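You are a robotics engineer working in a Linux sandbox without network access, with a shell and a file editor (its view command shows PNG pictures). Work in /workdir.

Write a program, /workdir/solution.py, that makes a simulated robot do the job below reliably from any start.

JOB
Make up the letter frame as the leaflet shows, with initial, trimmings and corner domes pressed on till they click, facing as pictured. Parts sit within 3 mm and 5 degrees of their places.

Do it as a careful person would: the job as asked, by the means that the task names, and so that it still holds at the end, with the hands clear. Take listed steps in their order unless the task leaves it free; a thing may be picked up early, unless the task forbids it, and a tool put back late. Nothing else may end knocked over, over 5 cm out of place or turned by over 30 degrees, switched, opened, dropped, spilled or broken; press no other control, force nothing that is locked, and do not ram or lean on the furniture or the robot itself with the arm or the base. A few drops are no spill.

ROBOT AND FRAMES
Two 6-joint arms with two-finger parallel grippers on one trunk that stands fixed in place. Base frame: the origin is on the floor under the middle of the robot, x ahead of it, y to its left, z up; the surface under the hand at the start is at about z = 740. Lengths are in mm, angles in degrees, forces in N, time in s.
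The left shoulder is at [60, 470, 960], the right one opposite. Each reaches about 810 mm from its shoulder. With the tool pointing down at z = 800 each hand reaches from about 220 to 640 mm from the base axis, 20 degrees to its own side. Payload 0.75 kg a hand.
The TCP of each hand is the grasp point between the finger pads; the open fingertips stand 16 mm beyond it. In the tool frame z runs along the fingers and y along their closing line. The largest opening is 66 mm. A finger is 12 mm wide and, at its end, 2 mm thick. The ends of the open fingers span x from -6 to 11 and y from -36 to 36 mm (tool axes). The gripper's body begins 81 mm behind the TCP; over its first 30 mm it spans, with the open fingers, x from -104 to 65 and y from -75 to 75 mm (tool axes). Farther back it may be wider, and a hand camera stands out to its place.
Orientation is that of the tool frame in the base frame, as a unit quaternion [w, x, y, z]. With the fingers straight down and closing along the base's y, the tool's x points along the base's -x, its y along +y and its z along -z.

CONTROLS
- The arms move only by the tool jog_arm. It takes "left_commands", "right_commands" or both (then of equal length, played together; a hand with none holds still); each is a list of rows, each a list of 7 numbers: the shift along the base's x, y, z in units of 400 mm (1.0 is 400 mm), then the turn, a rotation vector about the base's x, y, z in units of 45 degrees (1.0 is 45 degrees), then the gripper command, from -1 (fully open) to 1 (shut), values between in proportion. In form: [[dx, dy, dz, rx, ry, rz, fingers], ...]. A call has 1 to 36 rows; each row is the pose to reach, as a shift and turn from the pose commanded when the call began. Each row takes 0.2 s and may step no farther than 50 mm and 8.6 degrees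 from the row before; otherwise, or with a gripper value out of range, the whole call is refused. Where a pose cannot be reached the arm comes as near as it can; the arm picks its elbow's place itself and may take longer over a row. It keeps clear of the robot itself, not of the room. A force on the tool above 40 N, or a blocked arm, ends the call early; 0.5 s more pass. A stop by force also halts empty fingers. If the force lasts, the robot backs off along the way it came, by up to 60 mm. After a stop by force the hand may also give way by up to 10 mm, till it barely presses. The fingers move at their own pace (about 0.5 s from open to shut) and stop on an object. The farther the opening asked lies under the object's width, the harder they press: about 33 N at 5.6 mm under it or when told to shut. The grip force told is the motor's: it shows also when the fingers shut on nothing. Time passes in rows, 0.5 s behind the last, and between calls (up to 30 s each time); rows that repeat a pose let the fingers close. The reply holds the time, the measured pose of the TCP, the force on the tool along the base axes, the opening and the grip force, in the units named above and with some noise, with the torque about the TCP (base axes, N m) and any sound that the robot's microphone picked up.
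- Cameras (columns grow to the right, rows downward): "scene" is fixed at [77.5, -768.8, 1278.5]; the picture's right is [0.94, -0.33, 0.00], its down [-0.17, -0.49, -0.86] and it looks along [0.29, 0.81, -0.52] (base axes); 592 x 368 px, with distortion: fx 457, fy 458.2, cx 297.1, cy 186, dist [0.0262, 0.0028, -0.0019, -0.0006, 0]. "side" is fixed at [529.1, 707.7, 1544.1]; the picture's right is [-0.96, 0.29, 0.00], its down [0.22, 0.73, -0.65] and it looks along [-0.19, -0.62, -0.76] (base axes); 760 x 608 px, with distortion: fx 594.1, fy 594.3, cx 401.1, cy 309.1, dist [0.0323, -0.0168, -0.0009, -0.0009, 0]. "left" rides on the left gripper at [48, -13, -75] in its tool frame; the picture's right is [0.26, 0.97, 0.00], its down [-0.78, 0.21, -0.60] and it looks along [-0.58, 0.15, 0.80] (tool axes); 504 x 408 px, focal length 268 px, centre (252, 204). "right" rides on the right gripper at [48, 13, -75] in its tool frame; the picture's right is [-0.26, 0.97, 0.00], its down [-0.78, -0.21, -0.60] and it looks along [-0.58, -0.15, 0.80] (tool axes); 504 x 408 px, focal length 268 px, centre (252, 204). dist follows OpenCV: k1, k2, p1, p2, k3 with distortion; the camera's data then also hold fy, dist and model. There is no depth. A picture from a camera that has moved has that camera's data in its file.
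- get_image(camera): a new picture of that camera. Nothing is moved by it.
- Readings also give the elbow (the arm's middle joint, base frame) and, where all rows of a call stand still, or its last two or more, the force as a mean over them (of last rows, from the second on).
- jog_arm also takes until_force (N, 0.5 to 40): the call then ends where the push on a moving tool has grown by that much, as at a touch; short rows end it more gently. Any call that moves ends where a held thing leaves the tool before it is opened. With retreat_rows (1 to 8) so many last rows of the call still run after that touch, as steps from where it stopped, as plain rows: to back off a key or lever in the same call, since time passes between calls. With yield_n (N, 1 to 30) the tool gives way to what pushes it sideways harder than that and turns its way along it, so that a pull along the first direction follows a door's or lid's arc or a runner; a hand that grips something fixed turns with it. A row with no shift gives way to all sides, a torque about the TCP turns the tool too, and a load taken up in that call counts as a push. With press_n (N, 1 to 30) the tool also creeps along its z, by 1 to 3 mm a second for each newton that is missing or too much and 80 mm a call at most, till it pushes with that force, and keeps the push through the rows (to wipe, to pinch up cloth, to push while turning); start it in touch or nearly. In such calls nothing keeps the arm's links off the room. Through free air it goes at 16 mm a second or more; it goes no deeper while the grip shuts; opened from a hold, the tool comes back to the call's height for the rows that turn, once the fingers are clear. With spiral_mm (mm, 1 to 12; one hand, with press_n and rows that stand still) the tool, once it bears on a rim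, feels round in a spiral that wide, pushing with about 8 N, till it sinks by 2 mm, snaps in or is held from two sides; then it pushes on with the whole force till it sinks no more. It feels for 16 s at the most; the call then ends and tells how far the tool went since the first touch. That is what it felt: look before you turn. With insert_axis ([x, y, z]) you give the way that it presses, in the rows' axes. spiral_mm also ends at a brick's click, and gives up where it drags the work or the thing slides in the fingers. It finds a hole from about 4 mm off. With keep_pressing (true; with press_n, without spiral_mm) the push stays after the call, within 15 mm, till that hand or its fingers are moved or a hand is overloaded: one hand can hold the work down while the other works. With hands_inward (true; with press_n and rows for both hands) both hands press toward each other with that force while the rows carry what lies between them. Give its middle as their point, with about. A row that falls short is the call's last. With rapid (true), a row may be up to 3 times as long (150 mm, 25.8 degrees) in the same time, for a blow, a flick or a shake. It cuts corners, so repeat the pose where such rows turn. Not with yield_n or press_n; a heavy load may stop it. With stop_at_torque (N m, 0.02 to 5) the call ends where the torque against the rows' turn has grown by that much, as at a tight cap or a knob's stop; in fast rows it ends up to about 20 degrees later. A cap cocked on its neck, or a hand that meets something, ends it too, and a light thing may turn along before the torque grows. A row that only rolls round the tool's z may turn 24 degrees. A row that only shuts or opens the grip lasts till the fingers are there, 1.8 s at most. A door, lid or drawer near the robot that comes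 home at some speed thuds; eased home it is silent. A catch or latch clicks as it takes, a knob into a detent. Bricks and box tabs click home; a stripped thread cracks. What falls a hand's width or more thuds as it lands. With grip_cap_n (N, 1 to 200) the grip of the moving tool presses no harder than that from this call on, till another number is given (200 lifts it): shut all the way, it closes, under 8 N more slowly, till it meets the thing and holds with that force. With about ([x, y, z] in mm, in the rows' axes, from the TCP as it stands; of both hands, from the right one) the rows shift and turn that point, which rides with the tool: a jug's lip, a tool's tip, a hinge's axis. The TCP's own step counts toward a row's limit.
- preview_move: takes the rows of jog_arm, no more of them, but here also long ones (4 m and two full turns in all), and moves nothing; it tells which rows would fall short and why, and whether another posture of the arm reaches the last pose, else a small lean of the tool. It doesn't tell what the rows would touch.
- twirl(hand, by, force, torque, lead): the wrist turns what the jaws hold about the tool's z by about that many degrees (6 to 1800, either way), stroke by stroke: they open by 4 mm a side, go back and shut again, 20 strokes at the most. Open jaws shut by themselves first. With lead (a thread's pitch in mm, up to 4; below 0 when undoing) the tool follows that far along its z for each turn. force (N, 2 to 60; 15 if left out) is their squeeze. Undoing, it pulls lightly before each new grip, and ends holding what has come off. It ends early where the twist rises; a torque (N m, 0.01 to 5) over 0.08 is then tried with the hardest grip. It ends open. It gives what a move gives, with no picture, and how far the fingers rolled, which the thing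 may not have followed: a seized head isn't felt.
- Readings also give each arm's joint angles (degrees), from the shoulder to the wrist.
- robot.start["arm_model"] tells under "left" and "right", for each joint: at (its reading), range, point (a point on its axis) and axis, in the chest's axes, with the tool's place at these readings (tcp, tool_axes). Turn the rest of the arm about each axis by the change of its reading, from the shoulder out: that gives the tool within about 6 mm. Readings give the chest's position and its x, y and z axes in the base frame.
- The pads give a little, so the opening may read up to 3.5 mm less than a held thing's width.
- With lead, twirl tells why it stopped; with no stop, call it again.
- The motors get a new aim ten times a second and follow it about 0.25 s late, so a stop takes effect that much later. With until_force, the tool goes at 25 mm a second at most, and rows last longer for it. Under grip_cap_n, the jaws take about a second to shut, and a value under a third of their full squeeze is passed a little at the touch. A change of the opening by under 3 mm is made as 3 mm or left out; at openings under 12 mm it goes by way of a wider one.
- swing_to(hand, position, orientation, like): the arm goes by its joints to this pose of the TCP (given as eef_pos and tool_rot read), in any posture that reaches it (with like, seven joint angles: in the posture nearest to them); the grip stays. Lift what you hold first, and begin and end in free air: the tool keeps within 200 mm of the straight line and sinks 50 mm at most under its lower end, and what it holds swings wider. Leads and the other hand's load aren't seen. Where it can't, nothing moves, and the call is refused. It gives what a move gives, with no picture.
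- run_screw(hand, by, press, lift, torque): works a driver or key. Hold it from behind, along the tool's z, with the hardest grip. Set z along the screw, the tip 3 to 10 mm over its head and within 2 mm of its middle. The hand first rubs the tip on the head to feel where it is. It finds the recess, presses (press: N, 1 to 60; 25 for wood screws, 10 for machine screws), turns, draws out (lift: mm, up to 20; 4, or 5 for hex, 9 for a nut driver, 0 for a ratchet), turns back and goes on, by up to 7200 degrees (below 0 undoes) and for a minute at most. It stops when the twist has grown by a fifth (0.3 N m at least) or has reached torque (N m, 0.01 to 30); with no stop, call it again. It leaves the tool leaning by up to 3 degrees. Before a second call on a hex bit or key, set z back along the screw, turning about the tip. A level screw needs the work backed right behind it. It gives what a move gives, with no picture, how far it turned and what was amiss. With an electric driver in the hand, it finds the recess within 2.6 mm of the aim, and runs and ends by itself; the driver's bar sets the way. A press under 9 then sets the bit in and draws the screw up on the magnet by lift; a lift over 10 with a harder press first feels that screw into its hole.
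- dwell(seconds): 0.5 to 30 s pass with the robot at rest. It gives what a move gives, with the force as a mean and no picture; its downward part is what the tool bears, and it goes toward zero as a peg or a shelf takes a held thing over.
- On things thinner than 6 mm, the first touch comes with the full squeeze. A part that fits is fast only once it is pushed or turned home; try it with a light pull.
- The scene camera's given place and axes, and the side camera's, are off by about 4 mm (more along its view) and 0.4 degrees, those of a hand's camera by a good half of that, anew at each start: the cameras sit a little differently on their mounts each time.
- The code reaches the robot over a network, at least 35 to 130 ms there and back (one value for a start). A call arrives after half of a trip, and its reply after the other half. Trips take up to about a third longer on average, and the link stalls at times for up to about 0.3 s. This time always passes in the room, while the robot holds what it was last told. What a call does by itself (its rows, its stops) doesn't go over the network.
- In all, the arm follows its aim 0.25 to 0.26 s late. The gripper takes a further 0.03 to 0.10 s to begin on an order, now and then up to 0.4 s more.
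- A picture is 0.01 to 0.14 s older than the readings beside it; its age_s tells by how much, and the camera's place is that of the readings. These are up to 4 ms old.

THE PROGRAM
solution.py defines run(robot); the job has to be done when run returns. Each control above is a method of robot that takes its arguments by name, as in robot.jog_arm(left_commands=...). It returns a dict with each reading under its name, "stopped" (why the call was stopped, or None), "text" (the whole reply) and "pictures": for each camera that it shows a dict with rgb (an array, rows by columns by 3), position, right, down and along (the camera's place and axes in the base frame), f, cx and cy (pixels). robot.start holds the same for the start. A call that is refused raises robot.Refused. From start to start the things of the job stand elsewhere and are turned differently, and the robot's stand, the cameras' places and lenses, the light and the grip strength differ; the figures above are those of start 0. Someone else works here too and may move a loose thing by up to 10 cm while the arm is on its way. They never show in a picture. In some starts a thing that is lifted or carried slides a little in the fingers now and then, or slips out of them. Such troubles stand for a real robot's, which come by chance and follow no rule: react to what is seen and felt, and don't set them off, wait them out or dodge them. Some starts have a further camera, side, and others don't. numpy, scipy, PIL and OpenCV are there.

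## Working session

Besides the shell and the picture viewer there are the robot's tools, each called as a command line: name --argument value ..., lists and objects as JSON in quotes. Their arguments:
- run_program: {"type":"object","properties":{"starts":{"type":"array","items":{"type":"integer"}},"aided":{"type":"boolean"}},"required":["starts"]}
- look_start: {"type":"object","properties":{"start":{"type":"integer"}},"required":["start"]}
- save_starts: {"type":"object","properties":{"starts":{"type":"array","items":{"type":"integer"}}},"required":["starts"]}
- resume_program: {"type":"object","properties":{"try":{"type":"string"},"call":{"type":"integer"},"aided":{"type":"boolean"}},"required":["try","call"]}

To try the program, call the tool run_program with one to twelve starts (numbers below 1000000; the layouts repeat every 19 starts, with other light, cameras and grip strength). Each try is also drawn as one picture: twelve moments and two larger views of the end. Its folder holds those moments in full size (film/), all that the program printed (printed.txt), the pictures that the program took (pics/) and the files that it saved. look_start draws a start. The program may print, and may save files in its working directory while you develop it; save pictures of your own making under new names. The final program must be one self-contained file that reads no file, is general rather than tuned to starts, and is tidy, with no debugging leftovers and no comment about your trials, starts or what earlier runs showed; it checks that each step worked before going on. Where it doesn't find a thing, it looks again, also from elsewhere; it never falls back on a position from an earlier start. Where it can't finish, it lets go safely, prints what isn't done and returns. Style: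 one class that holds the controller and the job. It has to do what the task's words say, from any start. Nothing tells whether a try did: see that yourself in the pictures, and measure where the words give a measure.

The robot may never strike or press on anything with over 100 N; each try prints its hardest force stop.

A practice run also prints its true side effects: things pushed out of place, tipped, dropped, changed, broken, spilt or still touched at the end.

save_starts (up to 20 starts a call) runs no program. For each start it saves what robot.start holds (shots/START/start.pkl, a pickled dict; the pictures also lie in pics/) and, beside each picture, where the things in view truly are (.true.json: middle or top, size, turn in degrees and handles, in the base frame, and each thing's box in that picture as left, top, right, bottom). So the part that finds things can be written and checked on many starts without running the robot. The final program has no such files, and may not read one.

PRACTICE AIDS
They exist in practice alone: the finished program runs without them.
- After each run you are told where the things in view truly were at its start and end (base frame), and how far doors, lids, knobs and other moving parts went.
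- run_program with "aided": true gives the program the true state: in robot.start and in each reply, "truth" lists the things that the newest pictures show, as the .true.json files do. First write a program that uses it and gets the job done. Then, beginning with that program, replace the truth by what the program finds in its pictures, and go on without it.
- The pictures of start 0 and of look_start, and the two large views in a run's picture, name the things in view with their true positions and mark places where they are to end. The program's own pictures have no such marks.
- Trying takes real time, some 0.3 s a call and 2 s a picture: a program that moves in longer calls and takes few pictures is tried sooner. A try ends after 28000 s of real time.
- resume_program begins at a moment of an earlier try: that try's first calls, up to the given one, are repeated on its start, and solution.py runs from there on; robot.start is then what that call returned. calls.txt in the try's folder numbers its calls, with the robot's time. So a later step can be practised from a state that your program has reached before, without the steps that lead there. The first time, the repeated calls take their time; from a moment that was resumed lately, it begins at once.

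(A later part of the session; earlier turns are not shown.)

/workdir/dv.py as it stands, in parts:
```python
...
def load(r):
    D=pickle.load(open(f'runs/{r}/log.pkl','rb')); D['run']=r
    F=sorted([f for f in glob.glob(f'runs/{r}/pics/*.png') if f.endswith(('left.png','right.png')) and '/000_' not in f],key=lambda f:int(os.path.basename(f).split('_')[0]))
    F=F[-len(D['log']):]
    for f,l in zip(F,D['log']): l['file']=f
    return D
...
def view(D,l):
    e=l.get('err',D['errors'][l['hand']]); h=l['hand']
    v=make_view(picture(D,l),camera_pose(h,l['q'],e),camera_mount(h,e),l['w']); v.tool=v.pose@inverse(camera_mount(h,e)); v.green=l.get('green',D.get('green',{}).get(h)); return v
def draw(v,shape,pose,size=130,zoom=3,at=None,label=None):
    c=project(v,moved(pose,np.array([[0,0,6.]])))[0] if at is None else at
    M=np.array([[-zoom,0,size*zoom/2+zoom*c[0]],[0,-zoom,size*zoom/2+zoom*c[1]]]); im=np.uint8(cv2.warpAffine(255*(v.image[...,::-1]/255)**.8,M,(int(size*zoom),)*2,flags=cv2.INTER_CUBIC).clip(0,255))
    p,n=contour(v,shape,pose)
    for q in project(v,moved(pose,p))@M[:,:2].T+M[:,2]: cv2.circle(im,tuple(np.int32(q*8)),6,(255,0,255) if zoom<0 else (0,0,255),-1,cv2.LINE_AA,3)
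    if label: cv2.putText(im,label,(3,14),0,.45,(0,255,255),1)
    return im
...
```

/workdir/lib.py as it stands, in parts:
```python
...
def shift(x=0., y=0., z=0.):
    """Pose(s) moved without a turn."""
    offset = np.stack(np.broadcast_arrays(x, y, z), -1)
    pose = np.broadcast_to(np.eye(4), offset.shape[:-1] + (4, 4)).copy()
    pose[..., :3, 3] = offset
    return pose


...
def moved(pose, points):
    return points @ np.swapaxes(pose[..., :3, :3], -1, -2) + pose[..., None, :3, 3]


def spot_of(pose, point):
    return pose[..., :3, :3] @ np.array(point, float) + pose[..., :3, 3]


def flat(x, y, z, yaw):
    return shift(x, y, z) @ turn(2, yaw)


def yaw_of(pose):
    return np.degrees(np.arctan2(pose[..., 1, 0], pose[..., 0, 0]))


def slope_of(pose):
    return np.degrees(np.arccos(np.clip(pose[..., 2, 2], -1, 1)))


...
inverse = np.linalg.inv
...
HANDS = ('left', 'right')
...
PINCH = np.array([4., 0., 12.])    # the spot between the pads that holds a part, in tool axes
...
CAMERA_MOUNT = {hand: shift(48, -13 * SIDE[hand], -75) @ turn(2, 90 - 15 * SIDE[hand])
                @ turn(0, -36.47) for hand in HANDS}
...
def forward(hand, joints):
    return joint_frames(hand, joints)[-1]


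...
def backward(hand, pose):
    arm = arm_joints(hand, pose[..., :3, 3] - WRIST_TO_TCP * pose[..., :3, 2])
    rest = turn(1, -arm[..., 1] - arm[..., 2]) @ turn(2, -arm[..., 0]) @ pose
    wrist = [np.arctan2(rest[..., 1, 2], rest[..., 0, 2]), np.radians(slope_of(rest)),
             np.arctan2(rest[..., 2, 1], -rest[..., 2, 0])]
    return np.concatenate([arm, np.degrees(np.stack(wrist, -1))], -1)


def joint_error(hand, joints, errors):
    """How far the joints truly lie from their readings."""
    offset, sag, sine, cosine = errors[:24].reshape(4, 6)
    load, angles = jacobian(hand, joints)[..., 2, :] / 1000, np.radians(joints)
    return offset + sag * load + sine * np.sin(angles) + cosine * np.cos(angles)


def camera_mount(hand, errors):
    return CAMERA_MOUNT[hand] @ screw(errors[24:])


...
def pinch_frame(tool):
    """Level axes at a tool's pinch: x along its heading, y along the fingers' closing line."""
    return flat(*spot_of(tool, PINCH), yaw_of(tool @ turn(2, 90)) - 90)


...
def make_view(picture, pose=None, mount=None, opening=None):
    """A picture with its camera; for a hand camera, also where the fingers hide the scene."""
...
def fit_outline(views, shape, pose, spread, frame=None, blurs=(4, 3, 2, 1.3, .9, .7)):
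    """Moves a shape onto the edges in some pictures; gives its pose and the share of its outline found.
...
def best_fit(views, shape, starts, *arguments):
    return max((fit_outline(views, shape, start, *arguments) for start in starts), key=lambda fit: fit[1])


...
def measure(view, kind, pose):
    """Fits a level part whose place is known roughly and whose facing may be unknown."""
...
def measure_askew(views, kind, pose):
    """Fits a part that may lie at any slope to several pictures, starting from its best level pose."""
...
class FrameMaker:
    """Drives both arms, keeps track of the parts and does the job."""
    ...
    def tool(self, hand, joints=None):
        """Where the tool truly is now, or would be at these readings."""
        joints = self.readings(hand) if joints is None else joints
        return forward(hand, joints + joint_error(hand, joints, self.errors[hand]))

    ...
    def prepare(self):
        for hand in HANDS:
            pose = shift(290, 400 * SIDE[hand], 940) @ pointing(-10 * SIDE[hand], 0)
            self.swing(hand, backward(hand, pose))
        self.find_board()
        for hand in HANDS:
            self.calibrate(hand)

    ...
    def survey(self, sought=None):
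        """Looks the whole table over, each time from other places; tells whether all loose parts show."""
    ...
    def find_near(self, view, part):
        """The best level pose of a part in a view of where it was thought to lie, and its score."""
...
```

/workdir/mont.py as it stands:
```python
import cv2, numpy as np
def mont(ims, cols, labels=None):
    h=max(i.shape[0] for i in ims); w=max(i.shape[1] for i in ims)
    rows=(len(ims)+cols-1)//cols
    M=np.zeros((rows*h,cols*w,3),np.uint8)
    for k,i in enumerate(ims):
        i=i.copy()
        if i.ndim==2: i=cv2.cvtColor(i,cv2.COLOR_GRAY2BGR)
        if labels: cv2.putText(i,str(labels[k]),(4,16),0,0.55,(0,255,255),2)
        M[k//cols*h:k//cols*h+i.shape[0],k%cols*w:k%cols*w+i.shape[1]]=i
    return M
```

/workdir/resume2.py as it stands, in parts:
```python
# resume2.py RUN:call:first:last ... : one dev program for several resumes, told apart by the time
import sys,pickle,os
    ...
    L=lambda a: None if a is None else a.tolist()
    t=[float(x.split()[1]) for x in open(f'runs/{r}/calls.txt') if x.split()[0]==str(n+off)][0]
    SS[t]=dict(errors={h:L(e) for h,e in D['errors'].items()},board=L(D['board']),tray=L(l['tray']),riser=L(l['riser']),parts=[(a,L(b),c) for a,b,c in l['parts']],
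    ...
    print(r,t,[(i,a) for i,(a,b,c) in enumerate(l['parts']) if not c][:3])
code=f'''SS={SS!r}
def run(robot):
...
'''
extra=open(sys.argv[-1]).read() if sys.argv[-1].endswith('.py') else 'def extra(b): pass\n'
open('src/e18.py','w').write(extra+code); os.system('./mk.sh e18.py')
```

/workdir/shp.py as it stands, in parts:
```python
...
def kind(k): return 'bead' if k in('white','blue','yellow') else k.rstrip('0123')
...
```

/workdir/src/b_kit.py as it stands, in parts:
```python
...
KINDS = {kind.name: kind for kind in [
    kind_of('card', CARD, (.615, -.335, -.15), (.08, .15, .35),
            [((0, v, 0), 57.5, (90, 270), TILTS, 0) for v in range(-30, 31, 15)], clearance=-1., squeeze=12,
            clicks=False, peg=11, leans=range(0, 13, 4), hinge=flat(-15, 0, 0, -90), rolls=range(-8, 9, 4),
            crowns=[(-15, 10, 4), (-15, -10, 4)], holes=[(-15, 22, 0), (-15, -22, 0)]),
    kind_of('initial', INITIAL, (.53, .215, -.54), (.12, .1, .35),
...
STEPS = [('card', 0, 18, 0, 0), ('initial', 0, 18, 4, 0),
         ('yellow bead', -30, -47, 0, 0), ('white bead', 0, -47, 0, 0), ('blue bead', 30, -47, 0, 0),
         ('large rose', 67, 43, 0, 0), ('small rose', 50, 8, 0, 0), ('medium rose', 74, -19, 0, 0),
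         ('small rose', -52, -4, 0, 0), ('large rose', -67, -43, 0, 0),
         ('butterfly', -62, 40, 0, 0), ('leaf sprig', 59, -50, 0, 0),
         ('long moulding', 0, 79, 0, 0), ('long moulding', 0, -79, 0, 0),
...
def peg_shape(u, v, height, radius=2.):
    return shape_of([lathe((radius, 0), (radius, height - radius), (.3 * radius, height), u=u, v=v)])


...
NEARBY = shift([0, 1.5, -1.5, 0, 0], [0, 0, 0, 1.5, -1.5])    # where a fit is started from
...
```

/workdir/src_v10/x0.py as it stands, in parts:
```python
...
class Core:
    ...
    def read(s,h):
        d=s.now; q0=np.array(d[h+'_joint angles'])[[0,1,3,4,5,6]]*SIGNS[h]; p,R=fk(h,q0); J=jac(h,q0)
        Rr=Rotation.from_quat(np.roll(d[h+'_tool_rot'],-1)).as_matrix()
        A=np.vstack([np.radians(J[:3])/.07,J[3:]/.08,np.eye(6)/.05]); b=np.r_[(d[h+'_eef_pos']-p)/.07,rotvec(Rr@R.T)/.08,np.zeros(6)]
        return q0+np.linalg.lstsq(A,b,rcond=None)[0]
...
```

View /workdir/v1.png

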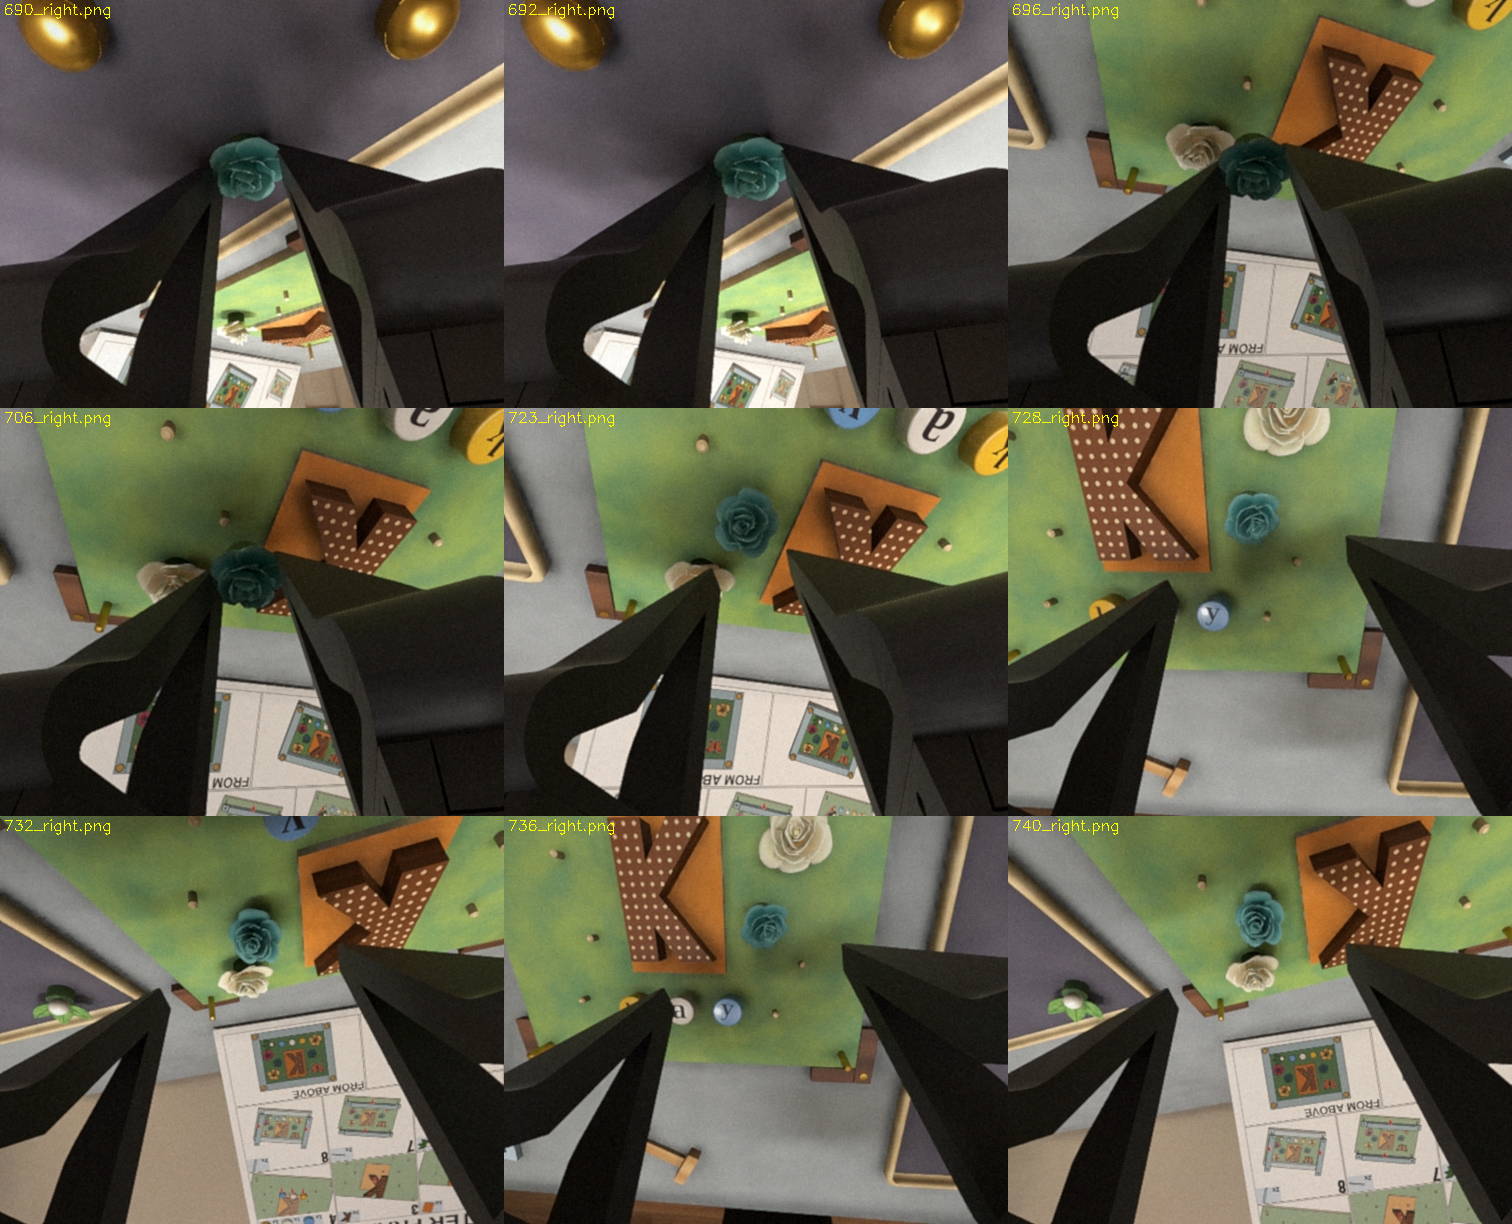

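View /workdir/v.png

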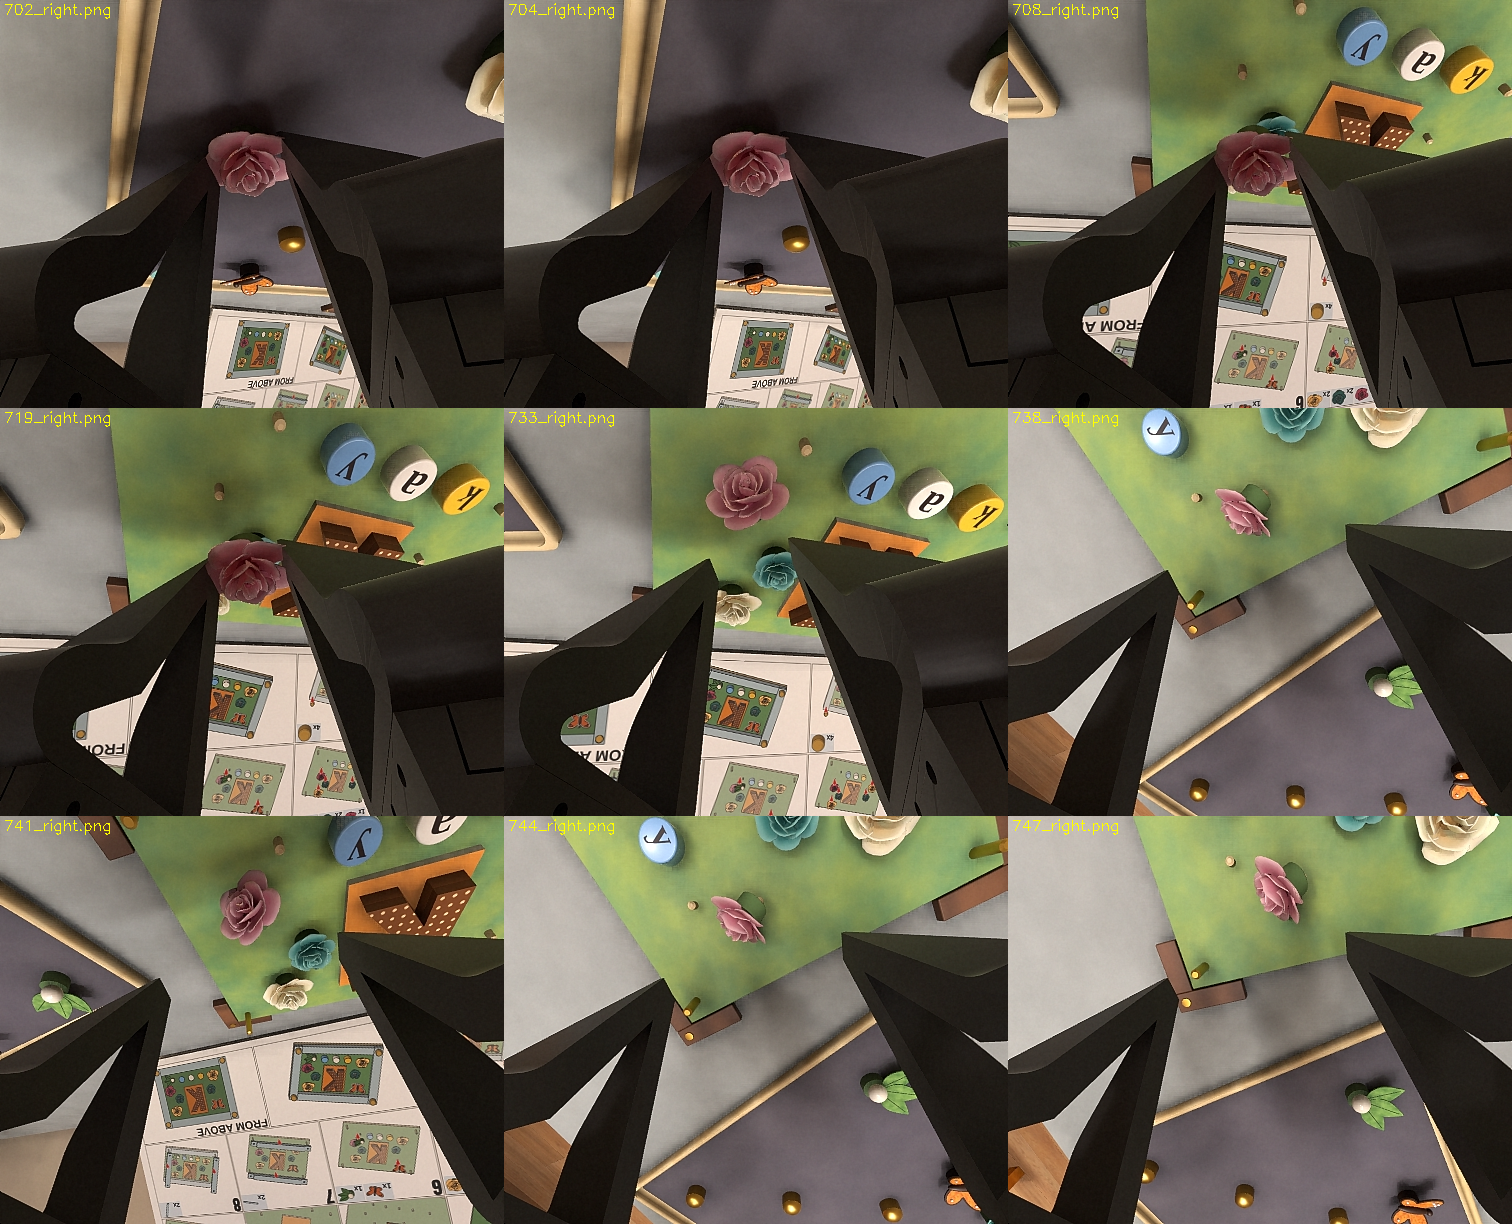

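```bash
cd /workdir; cat dv.py | cut -c1-260; cat > replay.py <<'EOF'
# replay.py RUN : rebuilds the calibration of a final-build run from its pictures, writes log.pkl
import sys,glob,json,pickle
exec(open('lib.py').read())
from PIL import Image
d=glob.glob('runs/'+sys.argv[1])[0]
P=[]
for f in sorted(glob.glob(d+'/pics/*.png'),key=lambda f:int(f.split('/')[-1].split('_')[0])):
    n,c=f.split('/')[-1][:-4].split('_'); j=json.load(open(f[:-4]+'.json')); j.update(n=int(n),cam=c,file=f); P.append(j)
def pic(j): return {**j,'rgb':np.array(Image.open(j['file']).convert('RGB'))}
def q_of(j):
    T=shift(*j['position']); T[:3,:3]=Rotation.from_matrix(np.array([j[a] for a in('right','down','along')]).T).as_matrix()
    return backward(j['cam'],T@inverse(CAMERA_MOUNT[j['cam']]))
Q=[j for j in P if j['n']>0]
class R:
    start={'pictures':{j['cam']:0 for j in P if j['n']==0}}
    def get_image(s,camera):
        j=[j for j in Q if j['cam']==camera][0]; Q.remove(j); return {'pictures':{camera:pic(j)}}
class M(FrameMaker):
    q={h:np.zeros(6) for h in HANDS}
    def readings(s,h): return s.q[h]
    def swing(s,*a): pass
    def travel(s,h,*a): s.active=h
    def look(s,h=None):
        j=Q.pop(0)
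        if j['cam']!=h: print('hand differs',j['n'],h)
        h=j['cam']; s.q[h]=q_of(j); m=camera_mount(h,s.errors[h]); v=make_view(pic(j),s.tool(h)@m,m,66.); v.green=s.green[h]; s.last=j['n']; return v
b=M(R()); b.prepare(); print('calibrated at',b.last,b.board[:3,3],yaw_of(b.board),len(b.sightings)); b.survey(); print(b.last,b.tray[:3,3])
log=[dict(n=j['n'],file=j['file'],hand=j['cam'],q=q_of(j),err=b.errors[j['cam']],w=66.,green=b.green[j['cam']],focal=j['f'],board=b.board,tray=b.tray,riser=None,tag='',name='',held=None,
          parts=[(p.kind.name,p.pose,False) for p in b.parts]) for j in P if j['cam'] in HANDS and j['n']>0]
pickle.dump(dict(log=log,errors=b.errors,board=b.board),open(d+'/replay.pkl','wb'))
EOF
python3 replay.py 046_start383 & python3 replay.py 046_start384; wait
```

```text
from lib import *
import pickle,sys,glob,time,os
from mont import mont
np.set_printoptions(precision=2,suppress=True,linewidth=220)
def load(r):
    D=pickle.load(open(f'runs/{r}/log.pkl','rb')); D['run']=r
    F=sorted([f for f in glob.glob(f'runs/{r}/pics/*.png') if f.endswith(('left.png','right.png')) and '/000_' not in f],key=lambda f:int(os.path.basename(f).split('_')[0]))
    F=F[-len(D['log']):]
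    for f,l in zip(F,D['log']): l['file']=f
    return D
def picture(D,l):
    return dict(rgb=cv2.imread(l['file'])[...,::-1],f=267.5,cx=252.,cy=204.)
def view(D,l):
    e=l.get('err',D['errors'][l['hand']]); h=l['hand']
    v=make_view(picture(D,l),camera_pose(h,l['q'],e),camera_mount(h,e),l['w']); v.tool=v.pose@inverse(camera_mount(h,e)); v.green=l.get('green',D.get('green',{}).get(h)); return v
def draw(v,shape,pose,size=130,zoom=3,at=None,label=None):
    c=project(v,moved(pose,np.array([[0,0,6.]])))[0] if at is None else at
    M=np.array([[-zoom,0,size*zoom/2+zoom*c[0]],[0,-zoom,size*zoom/2+zoom*c[1]]]); im=np.uint8(cv2.warpAffine(255*(v.image[...,::-1]/255)**.8,M,(int(size*zoom),)*2,flags=cv2.INTER_CUBIC).clip(0,255))
    p,n=contour(v,shape,pose)
    for q in project(v,moved(pose,p))@M[:,:2].T+M[:,2]: cv2.circle(im,tuple(np.int32(q*8)),6,(255,0,255) if zoom<0 else (0,0,255),-1,cv2.LINE_AA,3)
    if label: cv2.putText(im,label,(3,14),0,.45,(0,255,255),1)
    return im
DATA=['013_start104','014_start107','014_start106','014_start100','014_start116']

def greens(D):
    D['green']={}; P=moved(D['board'],level_loop(list(product(range(-90,91,15),range(-70,71,14))),0))
    for h in HANDS:
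        C=[]
        for l in D['log']:
            if l['tag']=='cal' and l['hand']==h:
                v=view(D,l); px=project(v,P); C.append(sample(v.image,px)[sample(v.clear,px)>0])
        D['green'][h]=np.median(np.vstack(C),0)

def recal(D):
    b=FrameMaker.__new__(FrameMaker); b.errors=dict(D['errors']); b.board=D['board']; b.sightings=list(D['sight']); b.fingertips={}
    for _ in range(2):
        for h in HANDS:
            V=[view(D,l) for l in D['log'] if l['hand']==h and l['tag'] in('cal','calibrate') and l['w']>65]
            b.fingertips[h]=Record(pixels=fingertips_in(V,camera_mount(h,b.errors[h])),focal=267.5,centre=V[0].centre)
        b.adjust_calibration()
    D['old']=D['errors']; D['errors']=b.errors; D['board']=b.board
    for l in D['log']: l['old']=l.pop('err',None)
    return b
hand differs 92 right
calibrated at 169 [429.71624488  73.72864546 748.00879413] -89.38743481230314 24
hand differs 172 left
hand differs 189 right
197 [ 372. -204.  744.]
calibrated at 141 [533.38946874  62.70016734 748.17917878] -90.83402765511123 24
171 [ 454. -252.  744.]
```

```bash
cd /workdir; cat > t131.py <<'EOF'
from dv import *
def rl(r):
    D=pickle.load(open(f'runs/{r}/replay.pkl','rb')); return D,{l['n']:l for l in D['log']}
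if __name__=='__main__':
  ims=[]
  for r,step,sets in (('046_start383',6,[(736,740,745),(776,780,784),(816,820,824)]),('046_start384',7,[(744,747,751),(787,790,794),(825,828,832)])):
    D,L=rl(r); name,*pl=STEPS[step]; kind=KINDS[name]; goal=D['board']@flat(*pl)
    for ns in sets:
        V=[view(D,L[n]) for n in ns]
        b=FrameMaker.__new__(FrameMaker); b.board=D['board']; b.tray=D['log'][0]['tray']; b.riser=None; b.right_limit=-400; b.doubts=[]; b.parts=[]
        part=Record(kind=kind,pose=goal); p0,s0=b.find_near(V[0],part)
        pose,ag=measure_askew(V,kind,p0); st,up=best_fit(V,kind.shape,NEARBY@p0,[3,3,1.5,1,1,6])
        rel=inverse(goal)@pose
        print(r,ns,'level',round(s0,2),(inverse(goal)@p0)[:3,3],'askew',round(ag,2),rel[:3,3],'slope',round(slope_of(pose)),'yaw',round(yaw_of(rel)),'lowest',moved(rel,kind.corners)[:,2].min().round(1),'upright',round(up,2),[round(fit_outline([v],kind.shape,pose,[2,2,2,3,3,3])[1],2) for v in V])
        if ns is sets[0] or ns is sets[1]: ims+=[draw(v,kind.shape,pose,90,2.8) for v in V]
  cv2.imwrite('v.png',mont(ims,6))
EOF
python3 t131.py
```

```text
046_start383 (736, 740, 745) level 0.41 [ 3.25 -7.69  0.  ] askew 0.4 [ 8.2  -9.95 21.04] slope 131 yaw -170 lowest 2.4 upright 0.34 [np.float64(0.5), np.float64(0.48), np.float64(0.33)]
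046_start383 (776, 780, 784) level 0.42 [ 3.52 -7.65  0.  ] askew 0.41 [-2.8  -1.96  6.69] slope 38 yaw -72 lowest 2.1 upright 0.28 [np.float64(0.53), np.float64(0.53), np.float64(0.52)]
046_start383 (816, 820, 824) level 0.44 [ 2.24 -7.43  0.  ] askew 0.44 [-0.89  0.38  5.21] slope 39 yaw -143 lowest 0.5 upright 0.3 [np.float64(0.61), np.float64(0.48), np.float64(0.61)]
046_start384 (744, 747, 751) level 0.26 [  5.13 -20.4    0.  ] askew 0.32 [ 12.38 -24.96   6.29] slope 87 yaw 33 lowest -7.2 upright 0.2 [np.float64(0.39), np.float64(0.38), np.float64(0.42)]
046_start384 (787, 790, 794) level 0.26 [  8.4  -20.31   0.  ] askew 0.33 [ 11.28 -25.34  13.39] slope 89 yaw 18 lowest -1.7 upright 0.23 [np.float64(0.41), np.float64(0.41), np.float64(0.44)]
046_start384 (825, 828, 832) level 0.26 [  0.92 -14.73   0.  ] askew 0.38 [-1.68 -0.06  5.66] slope 83 yaw 16 lowest -9.5 upright 0.24 [np.float64(0.42), np.float64(0.44), np.float64(0.46)]
```

View /workdir/v.png

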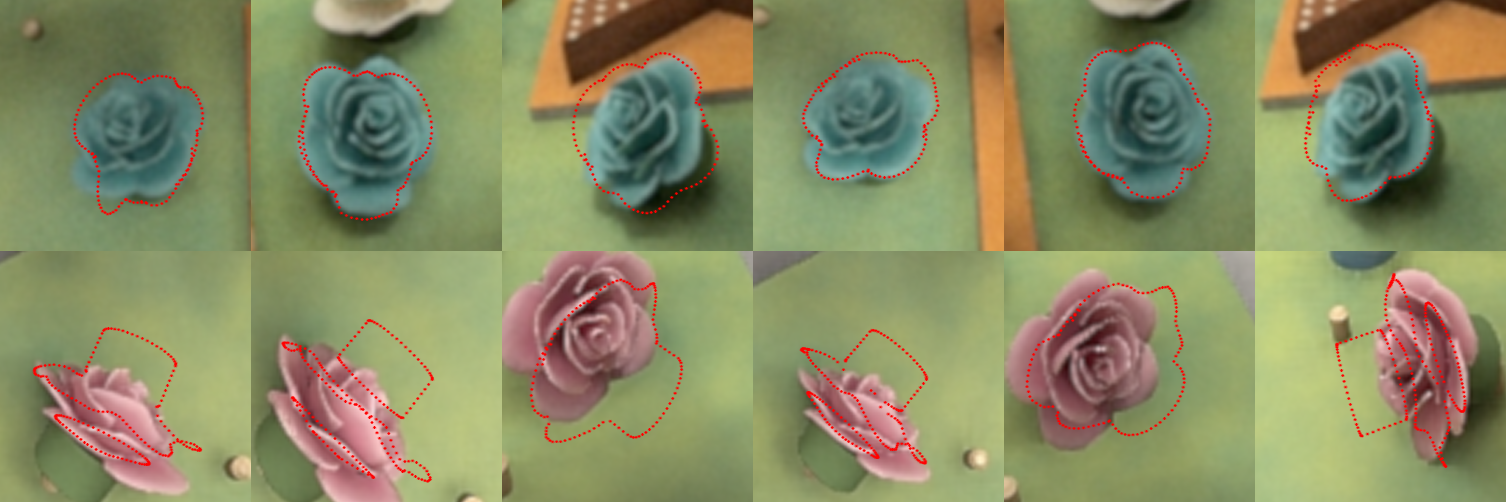

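```bash
cd /workdir; cat > resume3.py <<'EOF'
# resume3.py RUN:picture:first:last ... [extra.py]: resumes of final-build runs (after replay.py)
import sys,pickle,os,glob
exec(open('lib.py').read())
SS={}
for a in sys.argv[1:]:
    if a.endswith('.py'): continue
    r,n,k,k2=a.split(':'); n,k=int(n),int(k)
    D=pickle.load(open(f'runs/{r}/replay.pkl','rb')); l=[x for x in D['log'] if x['n']==n][0]
    N=sorted(int(f.split('/')[-1].split('_')[0]) for f in glob.glob(f'runs/{r}/pics/*.png') if '/000_' not in f)
    C=[x.split() for x in open(f'runs/{r}/calls.txt') if 'get_image' in x]; assert len(C)==len(N),(len(C),len(N))
    c=C[N.index(n)]; L=lambda a: None if a is None else a.tolist()
    parts=[(a,L(D['board']@flat(*STEPS[i][1:]) if i<k else b),i<k) for i,(a,b,_) in enumerate(l['parts'])]
    for i in range(k,20):   # of twins, the one left over
        tw=[j for j in range(k) if STEPS[j][0]==STEPS[i][0]]
        if tw: print('twin',STEPS[i][0],l['parts'][i][1][:2,3],l['parts'][tw[0]][1][:2,3])
    SS[float(c[1])]=dict(errors={h:L(e) for h,e in D['errors'].items()},board=L(D['board']),tray=L(l['tray']),riser=None,parts=parts,
       green={x['hand']:L(x['green']) for x in D['log']},active=l['hand'],k=(k,int(k2)))
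    print(r,'call',c[0],c[1])
code=open('resume2.py').read().split("code=f'''")[1].split("'''")[0]
code=eval("f'''"+code+"'''")
extra=open(sys.argv[-1]).read() if sys.argv[-1].endswith('.py') else 'def extra(b): pass\n'
open('src/e18.py','w').write(extra+code); os.system('./mk.sh e18.py')
EOF
cat > x_one.py <<'EOF'
def extra(b): b.TRIES=1; b.allowed=5; b.closeups=lambda: None
EOF
python3 resume3.py 046_start383:666:6:7 046_start384:677:7:8 x_one.py
```

```text
twin large rose [ 402. -178.] [ 284. -238.]
046_start383 call 614 1099.2
twin small rose [ 406. -176.] [ 564. -318.]
twin large rose [ 376. -304.] [ 478. -218.]
046_start384 call 626 1047.6
```

resume_program --try "046_start383" --call 614

```text
start 383: the program ran to its end; ended at 1187 s after 73 calls; force stops 0; side effects: none; picture: runs/047_start383/film.png
truly, at the start (base frame, mm): long moulding middle [349.0, 239.0, 746.0], turned 171.0 degrees; short moulding middle [436.0, 297.0, 746.0], turned 1.0 degrees; long moulding middle [375.0, 361.0, 746.0], turned 1.0 degrees; short moulding middle [316.0, 425.0, 746.0], turned -5.0 degrees; mount card middle [253.0, 106.0, 752.0], turned -28.0 degrees; dotted initial middle [241.0, -18.0, 746.0], turned 146.0 degrees; corner dome middle [287.0, -124.0, 751.0], turned -89.0 degrees; corner dome middle [291.0, -298.0, 751.0], turned -89.0 degrees; corner dome middle [348.0, -181.0, 751.0], turned -89.0 degrees; corner dome middle [409.0, -237.0, 751.0], turned -89.0 degrees; large rose middle [408.0, -179.0, 755.0], turned -89.0 degrees; large rose middle [289.0, -240.0, 755.0], turned -19.0 degrees; small rose middle [347.0, -123.0, 753.0], turned -59.0 degrees; small rose middle [471.0, -294.0, 753.0], turned 51.0 degrees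; medium rose middle [351.0, -297.0, 754.0], turned -79.0 degrees; leaf sprig middle [474.0, -126.0, 753.0], turned -39.0 degrees
truly, at the end (base frame, mm): long moulding middle [349.0, 239.0, 746.0], turned 171.0 degrees; short moulding middle [436.0, 297.0, 746.0], turned 1.0 degrees; long moulding middle [375.0, 361.0, 746.0], turned 1.0 degrees; short moulding middle [316.0, 425.0, 746.0], turned -5.0 degrees; mount card middle [455.0, 70.0, 750.0], turned -91.0 degrees; dotted initial middle [455.0, 69.0, 758.0], turned -90.0 degrees; corner dome middle [287.0, -124.0, 751.0], turned -89.0 degrees; corner dome middle [291.0, -298.0, 751.0], turned -89.0 degrees; corner dome middle [348.0, -181.0, 751.0], turned -89.0 degrees; corner dome middle [409.0, -237.0, 751.0], turned -89.0 degrees; large rose middle [480.0, 3.0, 759.0], turned -89.0 degrees; large rose middle [289.0, -240.0, 755.0], turned -19.0 degrees; small rose middle [445.0, 20.0, 757.0], turned -89.0 degrees; small rose middle [471.0, -294.0, 753.0], turned 51.0 degrees; medium rose middle [434.0, -285.0, 754.0], turned -80.0 degrees; leaf sprig middle [474.0, -126.0, 753.0], turned -39.0 degrees
calls 73 pictures 11 cpu 2
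```

resume_program --try "046_start384" --call 626

```text
start 384: the program ran to its end; ended at 1127 s after 67 calls; force stops 0; side effects: none; picture: runs/048_start384/film.png
truly, at the start (base frame, mm): long moulding middle [472.0, 252.0, 746.0], turned 6.0 degrees; short moulding middle [514.0, 314.0, 746.0], turned -1.0 degrees; long moulding middle [406.0, 362.0, 746.0], turned 5.0 degrees; short moulding middle [660.0, 416.0, 746.0], turned 163.0 degrees; mount card middle [358.0, 123.0, 752.0], turned -25.0 degrees; dotted initial middle [356.0, -26.0, 746.0], turned -117.0 degrees; corner dome middle [358.0, -184.0, 751.0], turned -76.0 degrees; corner dome middle [402.0, -352.0, 751.0], turned -76.0 degrees; corner dome middle [431.0, -225.0, 751.0], turned -76.0 degrees; corner dome middle [504.0, -266.0, 751.0], turned -76.0 degrees; large rose middle [489.0, -210.0, 755.0], turned -76.0 degrees; large rose middle [387.0, -296.0, 755.0], turned -6.0 degrees; small rose middle [417.0, -169.0, 753.0], turned -46.0 degrees; small rose middle [576.0, -307.0, 753.0], turned 64.0 degrees; medium rose middle [460.0, -337.0, 754.0], turned -66.0 degrees; leaf sprig middle [541.0, -143.0, 753.0], turned -26.0 degrees
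truly, at the end (base frame, mm): long moulding middle [472.0, 252.0, 746.0], turned 6.0 degrees; short moulding middle [514.0, 314.0, 746.0], turned -1.0 degrees; long moulding middle [406.0, 362.0, 746.0], turned 5.0 degrees; short moulding middle [660.0, 416.0, 746.0], turned 163.0 degrees; mount card middle [557.0, 70.0, 750.0], turned -90.0 degrees; dotted initial middle [556.0, 70.0, 758.0], turned -90.0 degrees; corner dome middle [358.0, -184.0, 751.0], turned -76.0 degrees; corner dome middle [402.0, -352.0, 751.0], turned -76.0 degrees; corner dome middle [431.0, -225.0, 751.0], turned -76.0 degrees; corner dome middle [504.0, -266.0, 751.0], turned -76.0 degrees; large rose middle [581.0, 4.0, 759.0], turned -89.0 degrees; large rose middle [387.0, -296.0, 755.0], turned -6.0 degrees; small rose middle [546.0, 20.0, 757.0], turned -91.0 degrees; small rose middle [576.0, -307.0, 753.0], turned 64.0 degrees; medium rose middle [519.0, -4.0, 758.0], turned -88.0 degrees; leaf sprig middle [541.0, -143.0, 753.0], turned -26.0 degrees
calls 67 pictures 11 cpu 2
```

```bash
cd /workdir; for d in runs/047* runs/048*; do echo $d; cat $d/trace.txt | cut -c1-200; done
```

```text
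runs/047_start383
8 ===== small rose [50.0 8.0] cpu 1
11 inspect small rose 0.70 0.82 [340.1 -120.9 744.0] -58.13 [0.1 -0.9]
11 plan right 0.60 tilt 15.00 rest (lean 0.00 False)
14 above right 0.67 [-0.4 -1.1] -0.44
21    push -1.3/6 -1.4/8 -1.4/5 side [0.1 0.1]
21 rise -0.57
26 between 0.59 [0.2 0.3] 0.68
31 shut 21.50 0.55 [-0.2 0.1 0.6] 0.18
37 hover 0.58 [0.1 0.0] -0.26 -0.04 21.50
46    push -0.1/8 0.2/1 side [0.5 1.0]
47 felt 0.68 0.63 [-1.5 -0.3]
49 hover 0.53 [-0.1 0.1] 0.22 0.12 21.50
63 at [0.6 0.7 0.2]
   >> 68 heard: snap
69    push -1.7/4 -2.0/5 -6.0/4 -6.8/8 -7.7/9 -7.6/-0 side [-0.1 -1.0]
69 set 0.00 0.00 -0.47 True
73 placed 0.64 [1.8 -0.9 -0.0] 0.70
runs/048_start384
8 ===== medium rose [74.0 -19.0] cpu 1
11 inspect medium rose 0.41 0.88 [449.0 -345.4 744.0] -66.73 [3.0 0.6]
11 plan right 1.89 tilt 20.00 rest (lean 0.00 False)
14 above right 0.37 [-1.2 -0.4] -0.32
22    push -1.7/3 -1.9/6 -1.5/6 side [-0.6 -1.2]
22 rise -1.64
26 between 0.68 [2.0 0.8] -0.63
31 shut 23.60 0.62 [0.7 -0.1 0.2] -0.13
37 hover 0.69 [0.0 0.1] -0.55 0.04 23.60
48    push -0.1/6 0.4/1 side [1.6 1.8]
49 felt -0.03 0.81 [-0.5 -0.5]
51 hover 0.64 [-0.1 0.2] -0.71 -0.26 24.10
56 at [-1.2 0.1 -1.0]
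   >> 62 heard: snap
63    push -0.5/4 -1.2/6 -3.3/2 -5.3/6 -5.5/9 -6.6/9 -5.9/1 side [1.3 0.4]
63 set 0.00 0.00 -0.65 True
67 placed 0.76 [0.7 0.4 -0.0] 1.28
```

```bash
cd /workdir; cat > t132.py <<'EOF'
from t131 import *
ims=[]
for r,r2,step,ns,w in (('046_start383','047_start383',6,(669,685,692,696,706,723),21.5),('046_start384','048_start384',7,(680,697,704,708,719,733),23.6)):
    D,L=rl(r); name,*pl=STEPS[step]; kind=KINDS[name]; goal=D['board']@flat(*pl)
    E=load(r2); A=[l for l in E['log'] if l['name']]
    B=[A[i] for i in (1,2,5,6,7,8)]
    print(r,[(l['n'],l['tag']) for l in A])
    for tag,LL in (('fail',[L[n] for n in ns]),('ok',B)):
        V=[view(D,{**l,'w':w}) for l in LL]
        F=pinch_frame(V[-1].tool)
        for l,v in zip(LL,V):
            print('  ',tag,l['n'],'tilt',round(180-slope_of(v.tool),1),'head',round(yaw_of(pinch_frame(v.tool))),'pinch-goal',(inverse(F)@np.r_[spot_of(v.tool,PINCH)-goal[:3,3],0])[:3], 'pinch',spot_of(v.tool,PINCH))
        v=V[2]; p,s=measure(v,kind,flat(*spot_of(v.tool,PINCH)[:2],744,0)); print('   in hand',(inverse(pinch_frame(v.tool))@p)[:3,3],round(s,2),yaw_of(p)-yaw_of(pinch_frame(v.tool)))
        for v in V[3:5]:
            seen,s=best_fit([v],peg_shape(0,0,7),NEARBY@goal,[3,3,.01,.01,.01,.01],None,(3,2,1.3,.9,.7)); print('   peg',round(s,2),(inverse(F)@(seen-goal))[:2,3])
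            ims.append(draw(v,peg_shape(0,0,7),seen,40,6))
        ims+=[draw(v,kind.shape,v.tool@inverse(V[2].tool)@p,110,240/110) for v in V[2:5]]
cv2.imwrite('v.png',mont([cv2.resize(i,(240,240)) for i in ims],5))
EOF
python3 t132.py
```

```text
046_start383 [(11, 'inspect'), (14, 'pick_up'), (26, 'grip'), (28, 'grip'), (31, 'grip'), (33, 'grip'), (37, 'feel_goal'), (49, 'set_on_pegs'), (73, 'facing_error')]
   fail 669 tilt 15.7 head 62 pinch-goal [-154.22  -72.26   39.53] pinch [ 343.29 -117.56  787.54]
   fail 685 tilt 15.1 head 62 pinch-goal [-157.75  -72.91    3.44] pinch [ 340.59 -119.94  751.45]
   fail 692 tilt 15.3 head 62 pinch-goal [-157.09  -71.83    3.96] pinch [ 340.61 -118.67  751.97]
   fail 696 tilt 16.1 head 31 pinch-goal [ 4.25 -1.29 54.7 ] pinch [442.56  24.9  802.71]
   fail 706 tilt 15.7 head 31 pinch-goal [ 4.71  6.38 35.68] pinch [439.    31.71 783.69]
   fail 723 tilt 14.4 head 31 pinch-goal [-2.62  0.17 41.75] pinch [435.92  22.61 789.76]
   in hand [-2.11  0.   -7.97] 0.62 -122.43802205387553
   peg 0.66 [-0.12 -0.21]
   peg 0.59 [ 0.19 -0.27]
   ok 14 tilt 15.4 head 92 pinch-goal [-171.19   12.79   40.23] pinch [ 343.15 -119.1   788.24]
   ok 26 tilt 14.9 head 92 pinch-goal [-174.6    15.11    2.51] pinch [ 339.46 -120.93  750.51]
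   ok 33 tilt 15.1 head 91 pinch-goal [-173.03   15.75    4.16] pinch [ 339.67 -119.25  752.17]
   ok 37 tilt 16.5 head 61 pinch-goal [ 4.47 -1.88 57.19] pinch [442.08  26.79 805.2 ]
   ok 49 tilt 14.8 head 61 pinch-goal [ 3.32  4.49 23.6 ] pinch [435.97  28.91 771.6 ]
   ok 73 tilt 14.6 head 61 pinch-goal [-1.68 -1.03 39.78] pinch [438.32  21.84 787.79]
   in hand [-1.39  0.06 -8.17] 0.62 -149.7819132937963
   peg 0.6 [-1.17 -0.37]
   peg 0.64 [-0.97 -0.58]
046_start384 [(11, 'inspect'), (14, 'pick_up'), (26, 'grip'), (28, 'grip'), (31, 'grip'), (33, 'grip'), (37, 'feel_goal'), (51, 'set_on_pegs'), (67, 'facing_error')]
   fail 680 tilt 21.3 head 53 pinch-goal [-215.81 -256.68   45.53] pinch [ 455.97 -341.42  793.71]
   fail 697 tilt 20.2 head 53 pinch-goal [-220.93 -255.42    2.5 ] pinch [ 450.91 -342.91  750.67]
   fail 704 tilt 20.6 head 53 pinch-goal [-219.51 -255.26    3.66] pinch [ 452.06 -342.06  751.84]
   fail 708 tilt 21.1 head 30 pinch-goal [ 1.96  0.84 55.04] pinch [514.59  -9.3  803.22]
   fail 719 tilt 21.0 head 30 pinch-goal [ 6.46  7.18 43.63] pinch [515.28  -1.56 791.81]
   fail 733 tilt 18.9 head 30 pinch-goal [-2.89  0.53 43.26] pinch [510.56 -12.01 791.44]
   in hand [ 7.35 -2.11 -7.84] 0.5 -181.79176709648084
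   peg 0.77 [ 1.1  -0.19]
   peg 0.74 [ 1.68 -0.29]
   ok 14 tilt 21.0 head 54 pinch-goal [-218.16 -255.87   45.6 ] pinch [ 454.96 -342.17  793.78]
   ok 26 tilt 20.1 head 53 pinch-goal [-224.52 -254.38    1.94] pinch [ 448.72 -344.1   750.12]
   ok 33 tilt 20.0 head 53 pinch-goal [-225.65 -253.92    1.16] pinch [ 447.51 -344.28  749.34]
   ok 37 tilt 21.0 head 30 pinch-goal [ 0.41 -0.02 53.59] pinch [513.68 -10.82 801.77]
   ok 51 tilt 19.4 head 30 pinch-goal [-0.67  4.08 25.82] pinch [510.67  -7.83 774.  ]
   ok 67 tilt 19.0 head 30 pinch-goal [-2.93 -0.67 42.73] pinch [511.13 -13.07 790.91]
   in hand [ 2.22 -0.14 -5.34] 0.58 -120.58520739500338
   peg 0.81 [-0.49 -0.49]
   peg 0.71 [ 0.57 -0.69]
```

View /workdir/v.png

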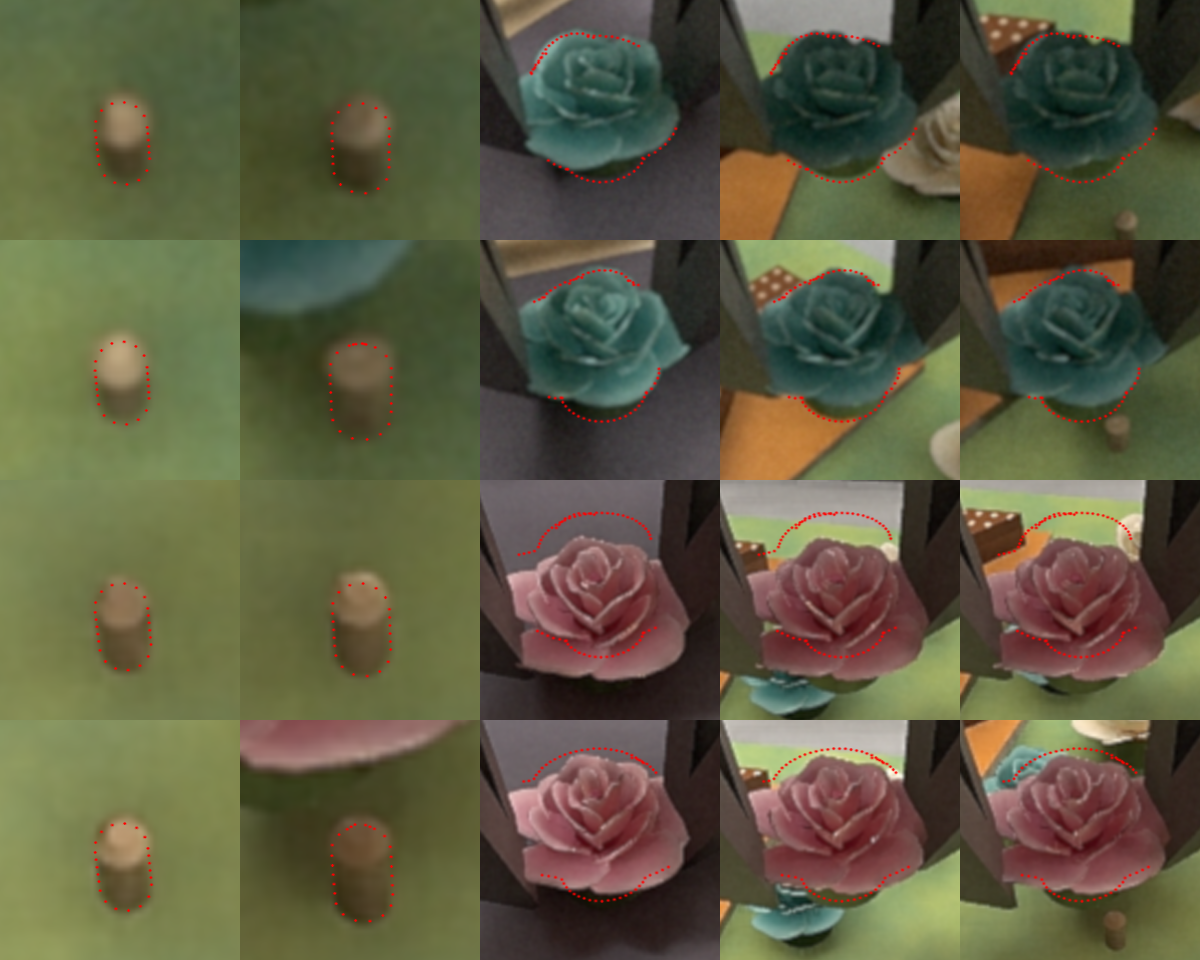

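```bash
cd /workdir; python3 - <<'EOF'
import glob
def show(r,a,b):
    N=sorted(int(f.split('/')[-1].split('_')[0]) for f in glob.glob(f'runs/{r}/pics/*.png') if '/000_' not in f)
    A=[x.split() for x in open(f'runs/{r}/calls.txt')]; C=[i for i,x in enumerate(A) if x[3]=='get_image']
    C=C[-len(N):] if len(C)>=len(N) else C; N=N[-len(C):]
    i,j=C[N.index(a) if a>0 else a],C[N.index(b) if b>0 else b]
    print(r,' '.join((f'{float(A[k][1])-float(A[k-1][1]):.1f}' if A[k][3]=='jog_arm' else A[k][3][0].upper()) for k in range(i,j+1)))
show('046_start383',696,723); show('047_start383',-3,-1); show('046_start384',708,733); show('048_start384',-3,-1)
EOF
python3 - <<'EOF'
import sys; sys.path.insert(0,'/workdir')
import os; os.chdir('/workdir')
from dv import *
# height of the pinch over the goal at the second look of every small part in the dev runs
out=[]
for r in sorted(glob.glob('runs/036_*')):
    D=load(r.split('/')[1]); Lg=D['log']; row=[]
    for a,b in zip(Lg,Lg[1:]):
        if a['tag']=='feel_goal' and b['tag']=='set_on_pegs' and b['held'] and KINDS[b['name']].size<60:
            T=forward(b['hand'],b['q']+joint_error(b['hand'],b['q'],b['err']))@b['held'][1]
            row.append(T[2,3]-748-7-(12 if 'dome' in b['name'] else 0))
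    print(r[-3:],np.round(row).astype(int))
EOF
```

```text
046_start383 G 2.0 1.4 1.1 1.0 1.0 1.1 1.0 1.6 D G 1.6 1.2 1.1 1.0 1.0 1.0 1.1 1.0 1.0 1.0 1.1 1.0 1.0 1.6 2.3 D G
047_start383 G 2.3 1.4 1.0 1.0 1.1 1.0 1.0 1.1 1.0 1.6 D G 1.4 1.2 1.1 1.0 1.0 1.1 1.0 1.0 1.0 1.1 1.0 1.0 1.1 1.0 1.0 1.1 1.0 1.0 1.0 1.1 2.5 2.2 D G
046_start384 G 2.1 1.4 1.0 0.9 1.0 1.0 1.0 1.6 D G 1.9 1.4 1.0 1.0 1.0 1.0 1.0 1.0 1.0 1.1 1.4 2.2 D G
048_start384 G 2.0 1.2 1.0 1.0 1.0 1.0 1.0 1.0 1.0 1.0 0.9 1.7 D G 1.5 1.4 1.0 1.0 1.0 1.0 1.0 1.0 1.0 0.9 1.0 1.1 1.6 2.2 D G
191 [12 10 10  8  9 12  9  8 11  9 10 14 14 12 12]
192 [13  8  9  9 10  9 10 10  9  7 11 10 12 11]
208 [11 13 11 13 14 10 13 15 11 10 13 13 12 10]
288 [13 11  8 11 13  7  9 10  9 10 10 10 10 11 12]
290 [10 11  8 11  9 11  9 11  8  9 13 13 12 11]
291 [ 8 10  8 11 10  7 11 10  9 11 12  9 11 10]
292 [10 13 11 12 11 11 11 10 10 11 14 13 13  9]
294 [15 10  7 11 11 11  6  8  9  9  9 13 10 11]
296 [ 10   9   9  12  11   8  12  11  11 140  10]
298 [ 9  9  9 10 10  9  7  9 11  7 10  9  9 11  9]
300 [14 11 12 12 12 12 11  9  7 11 10 16 14 12]
301 [12 11  9  9 12 10  9 11 10 10  9 11 15 12]
```

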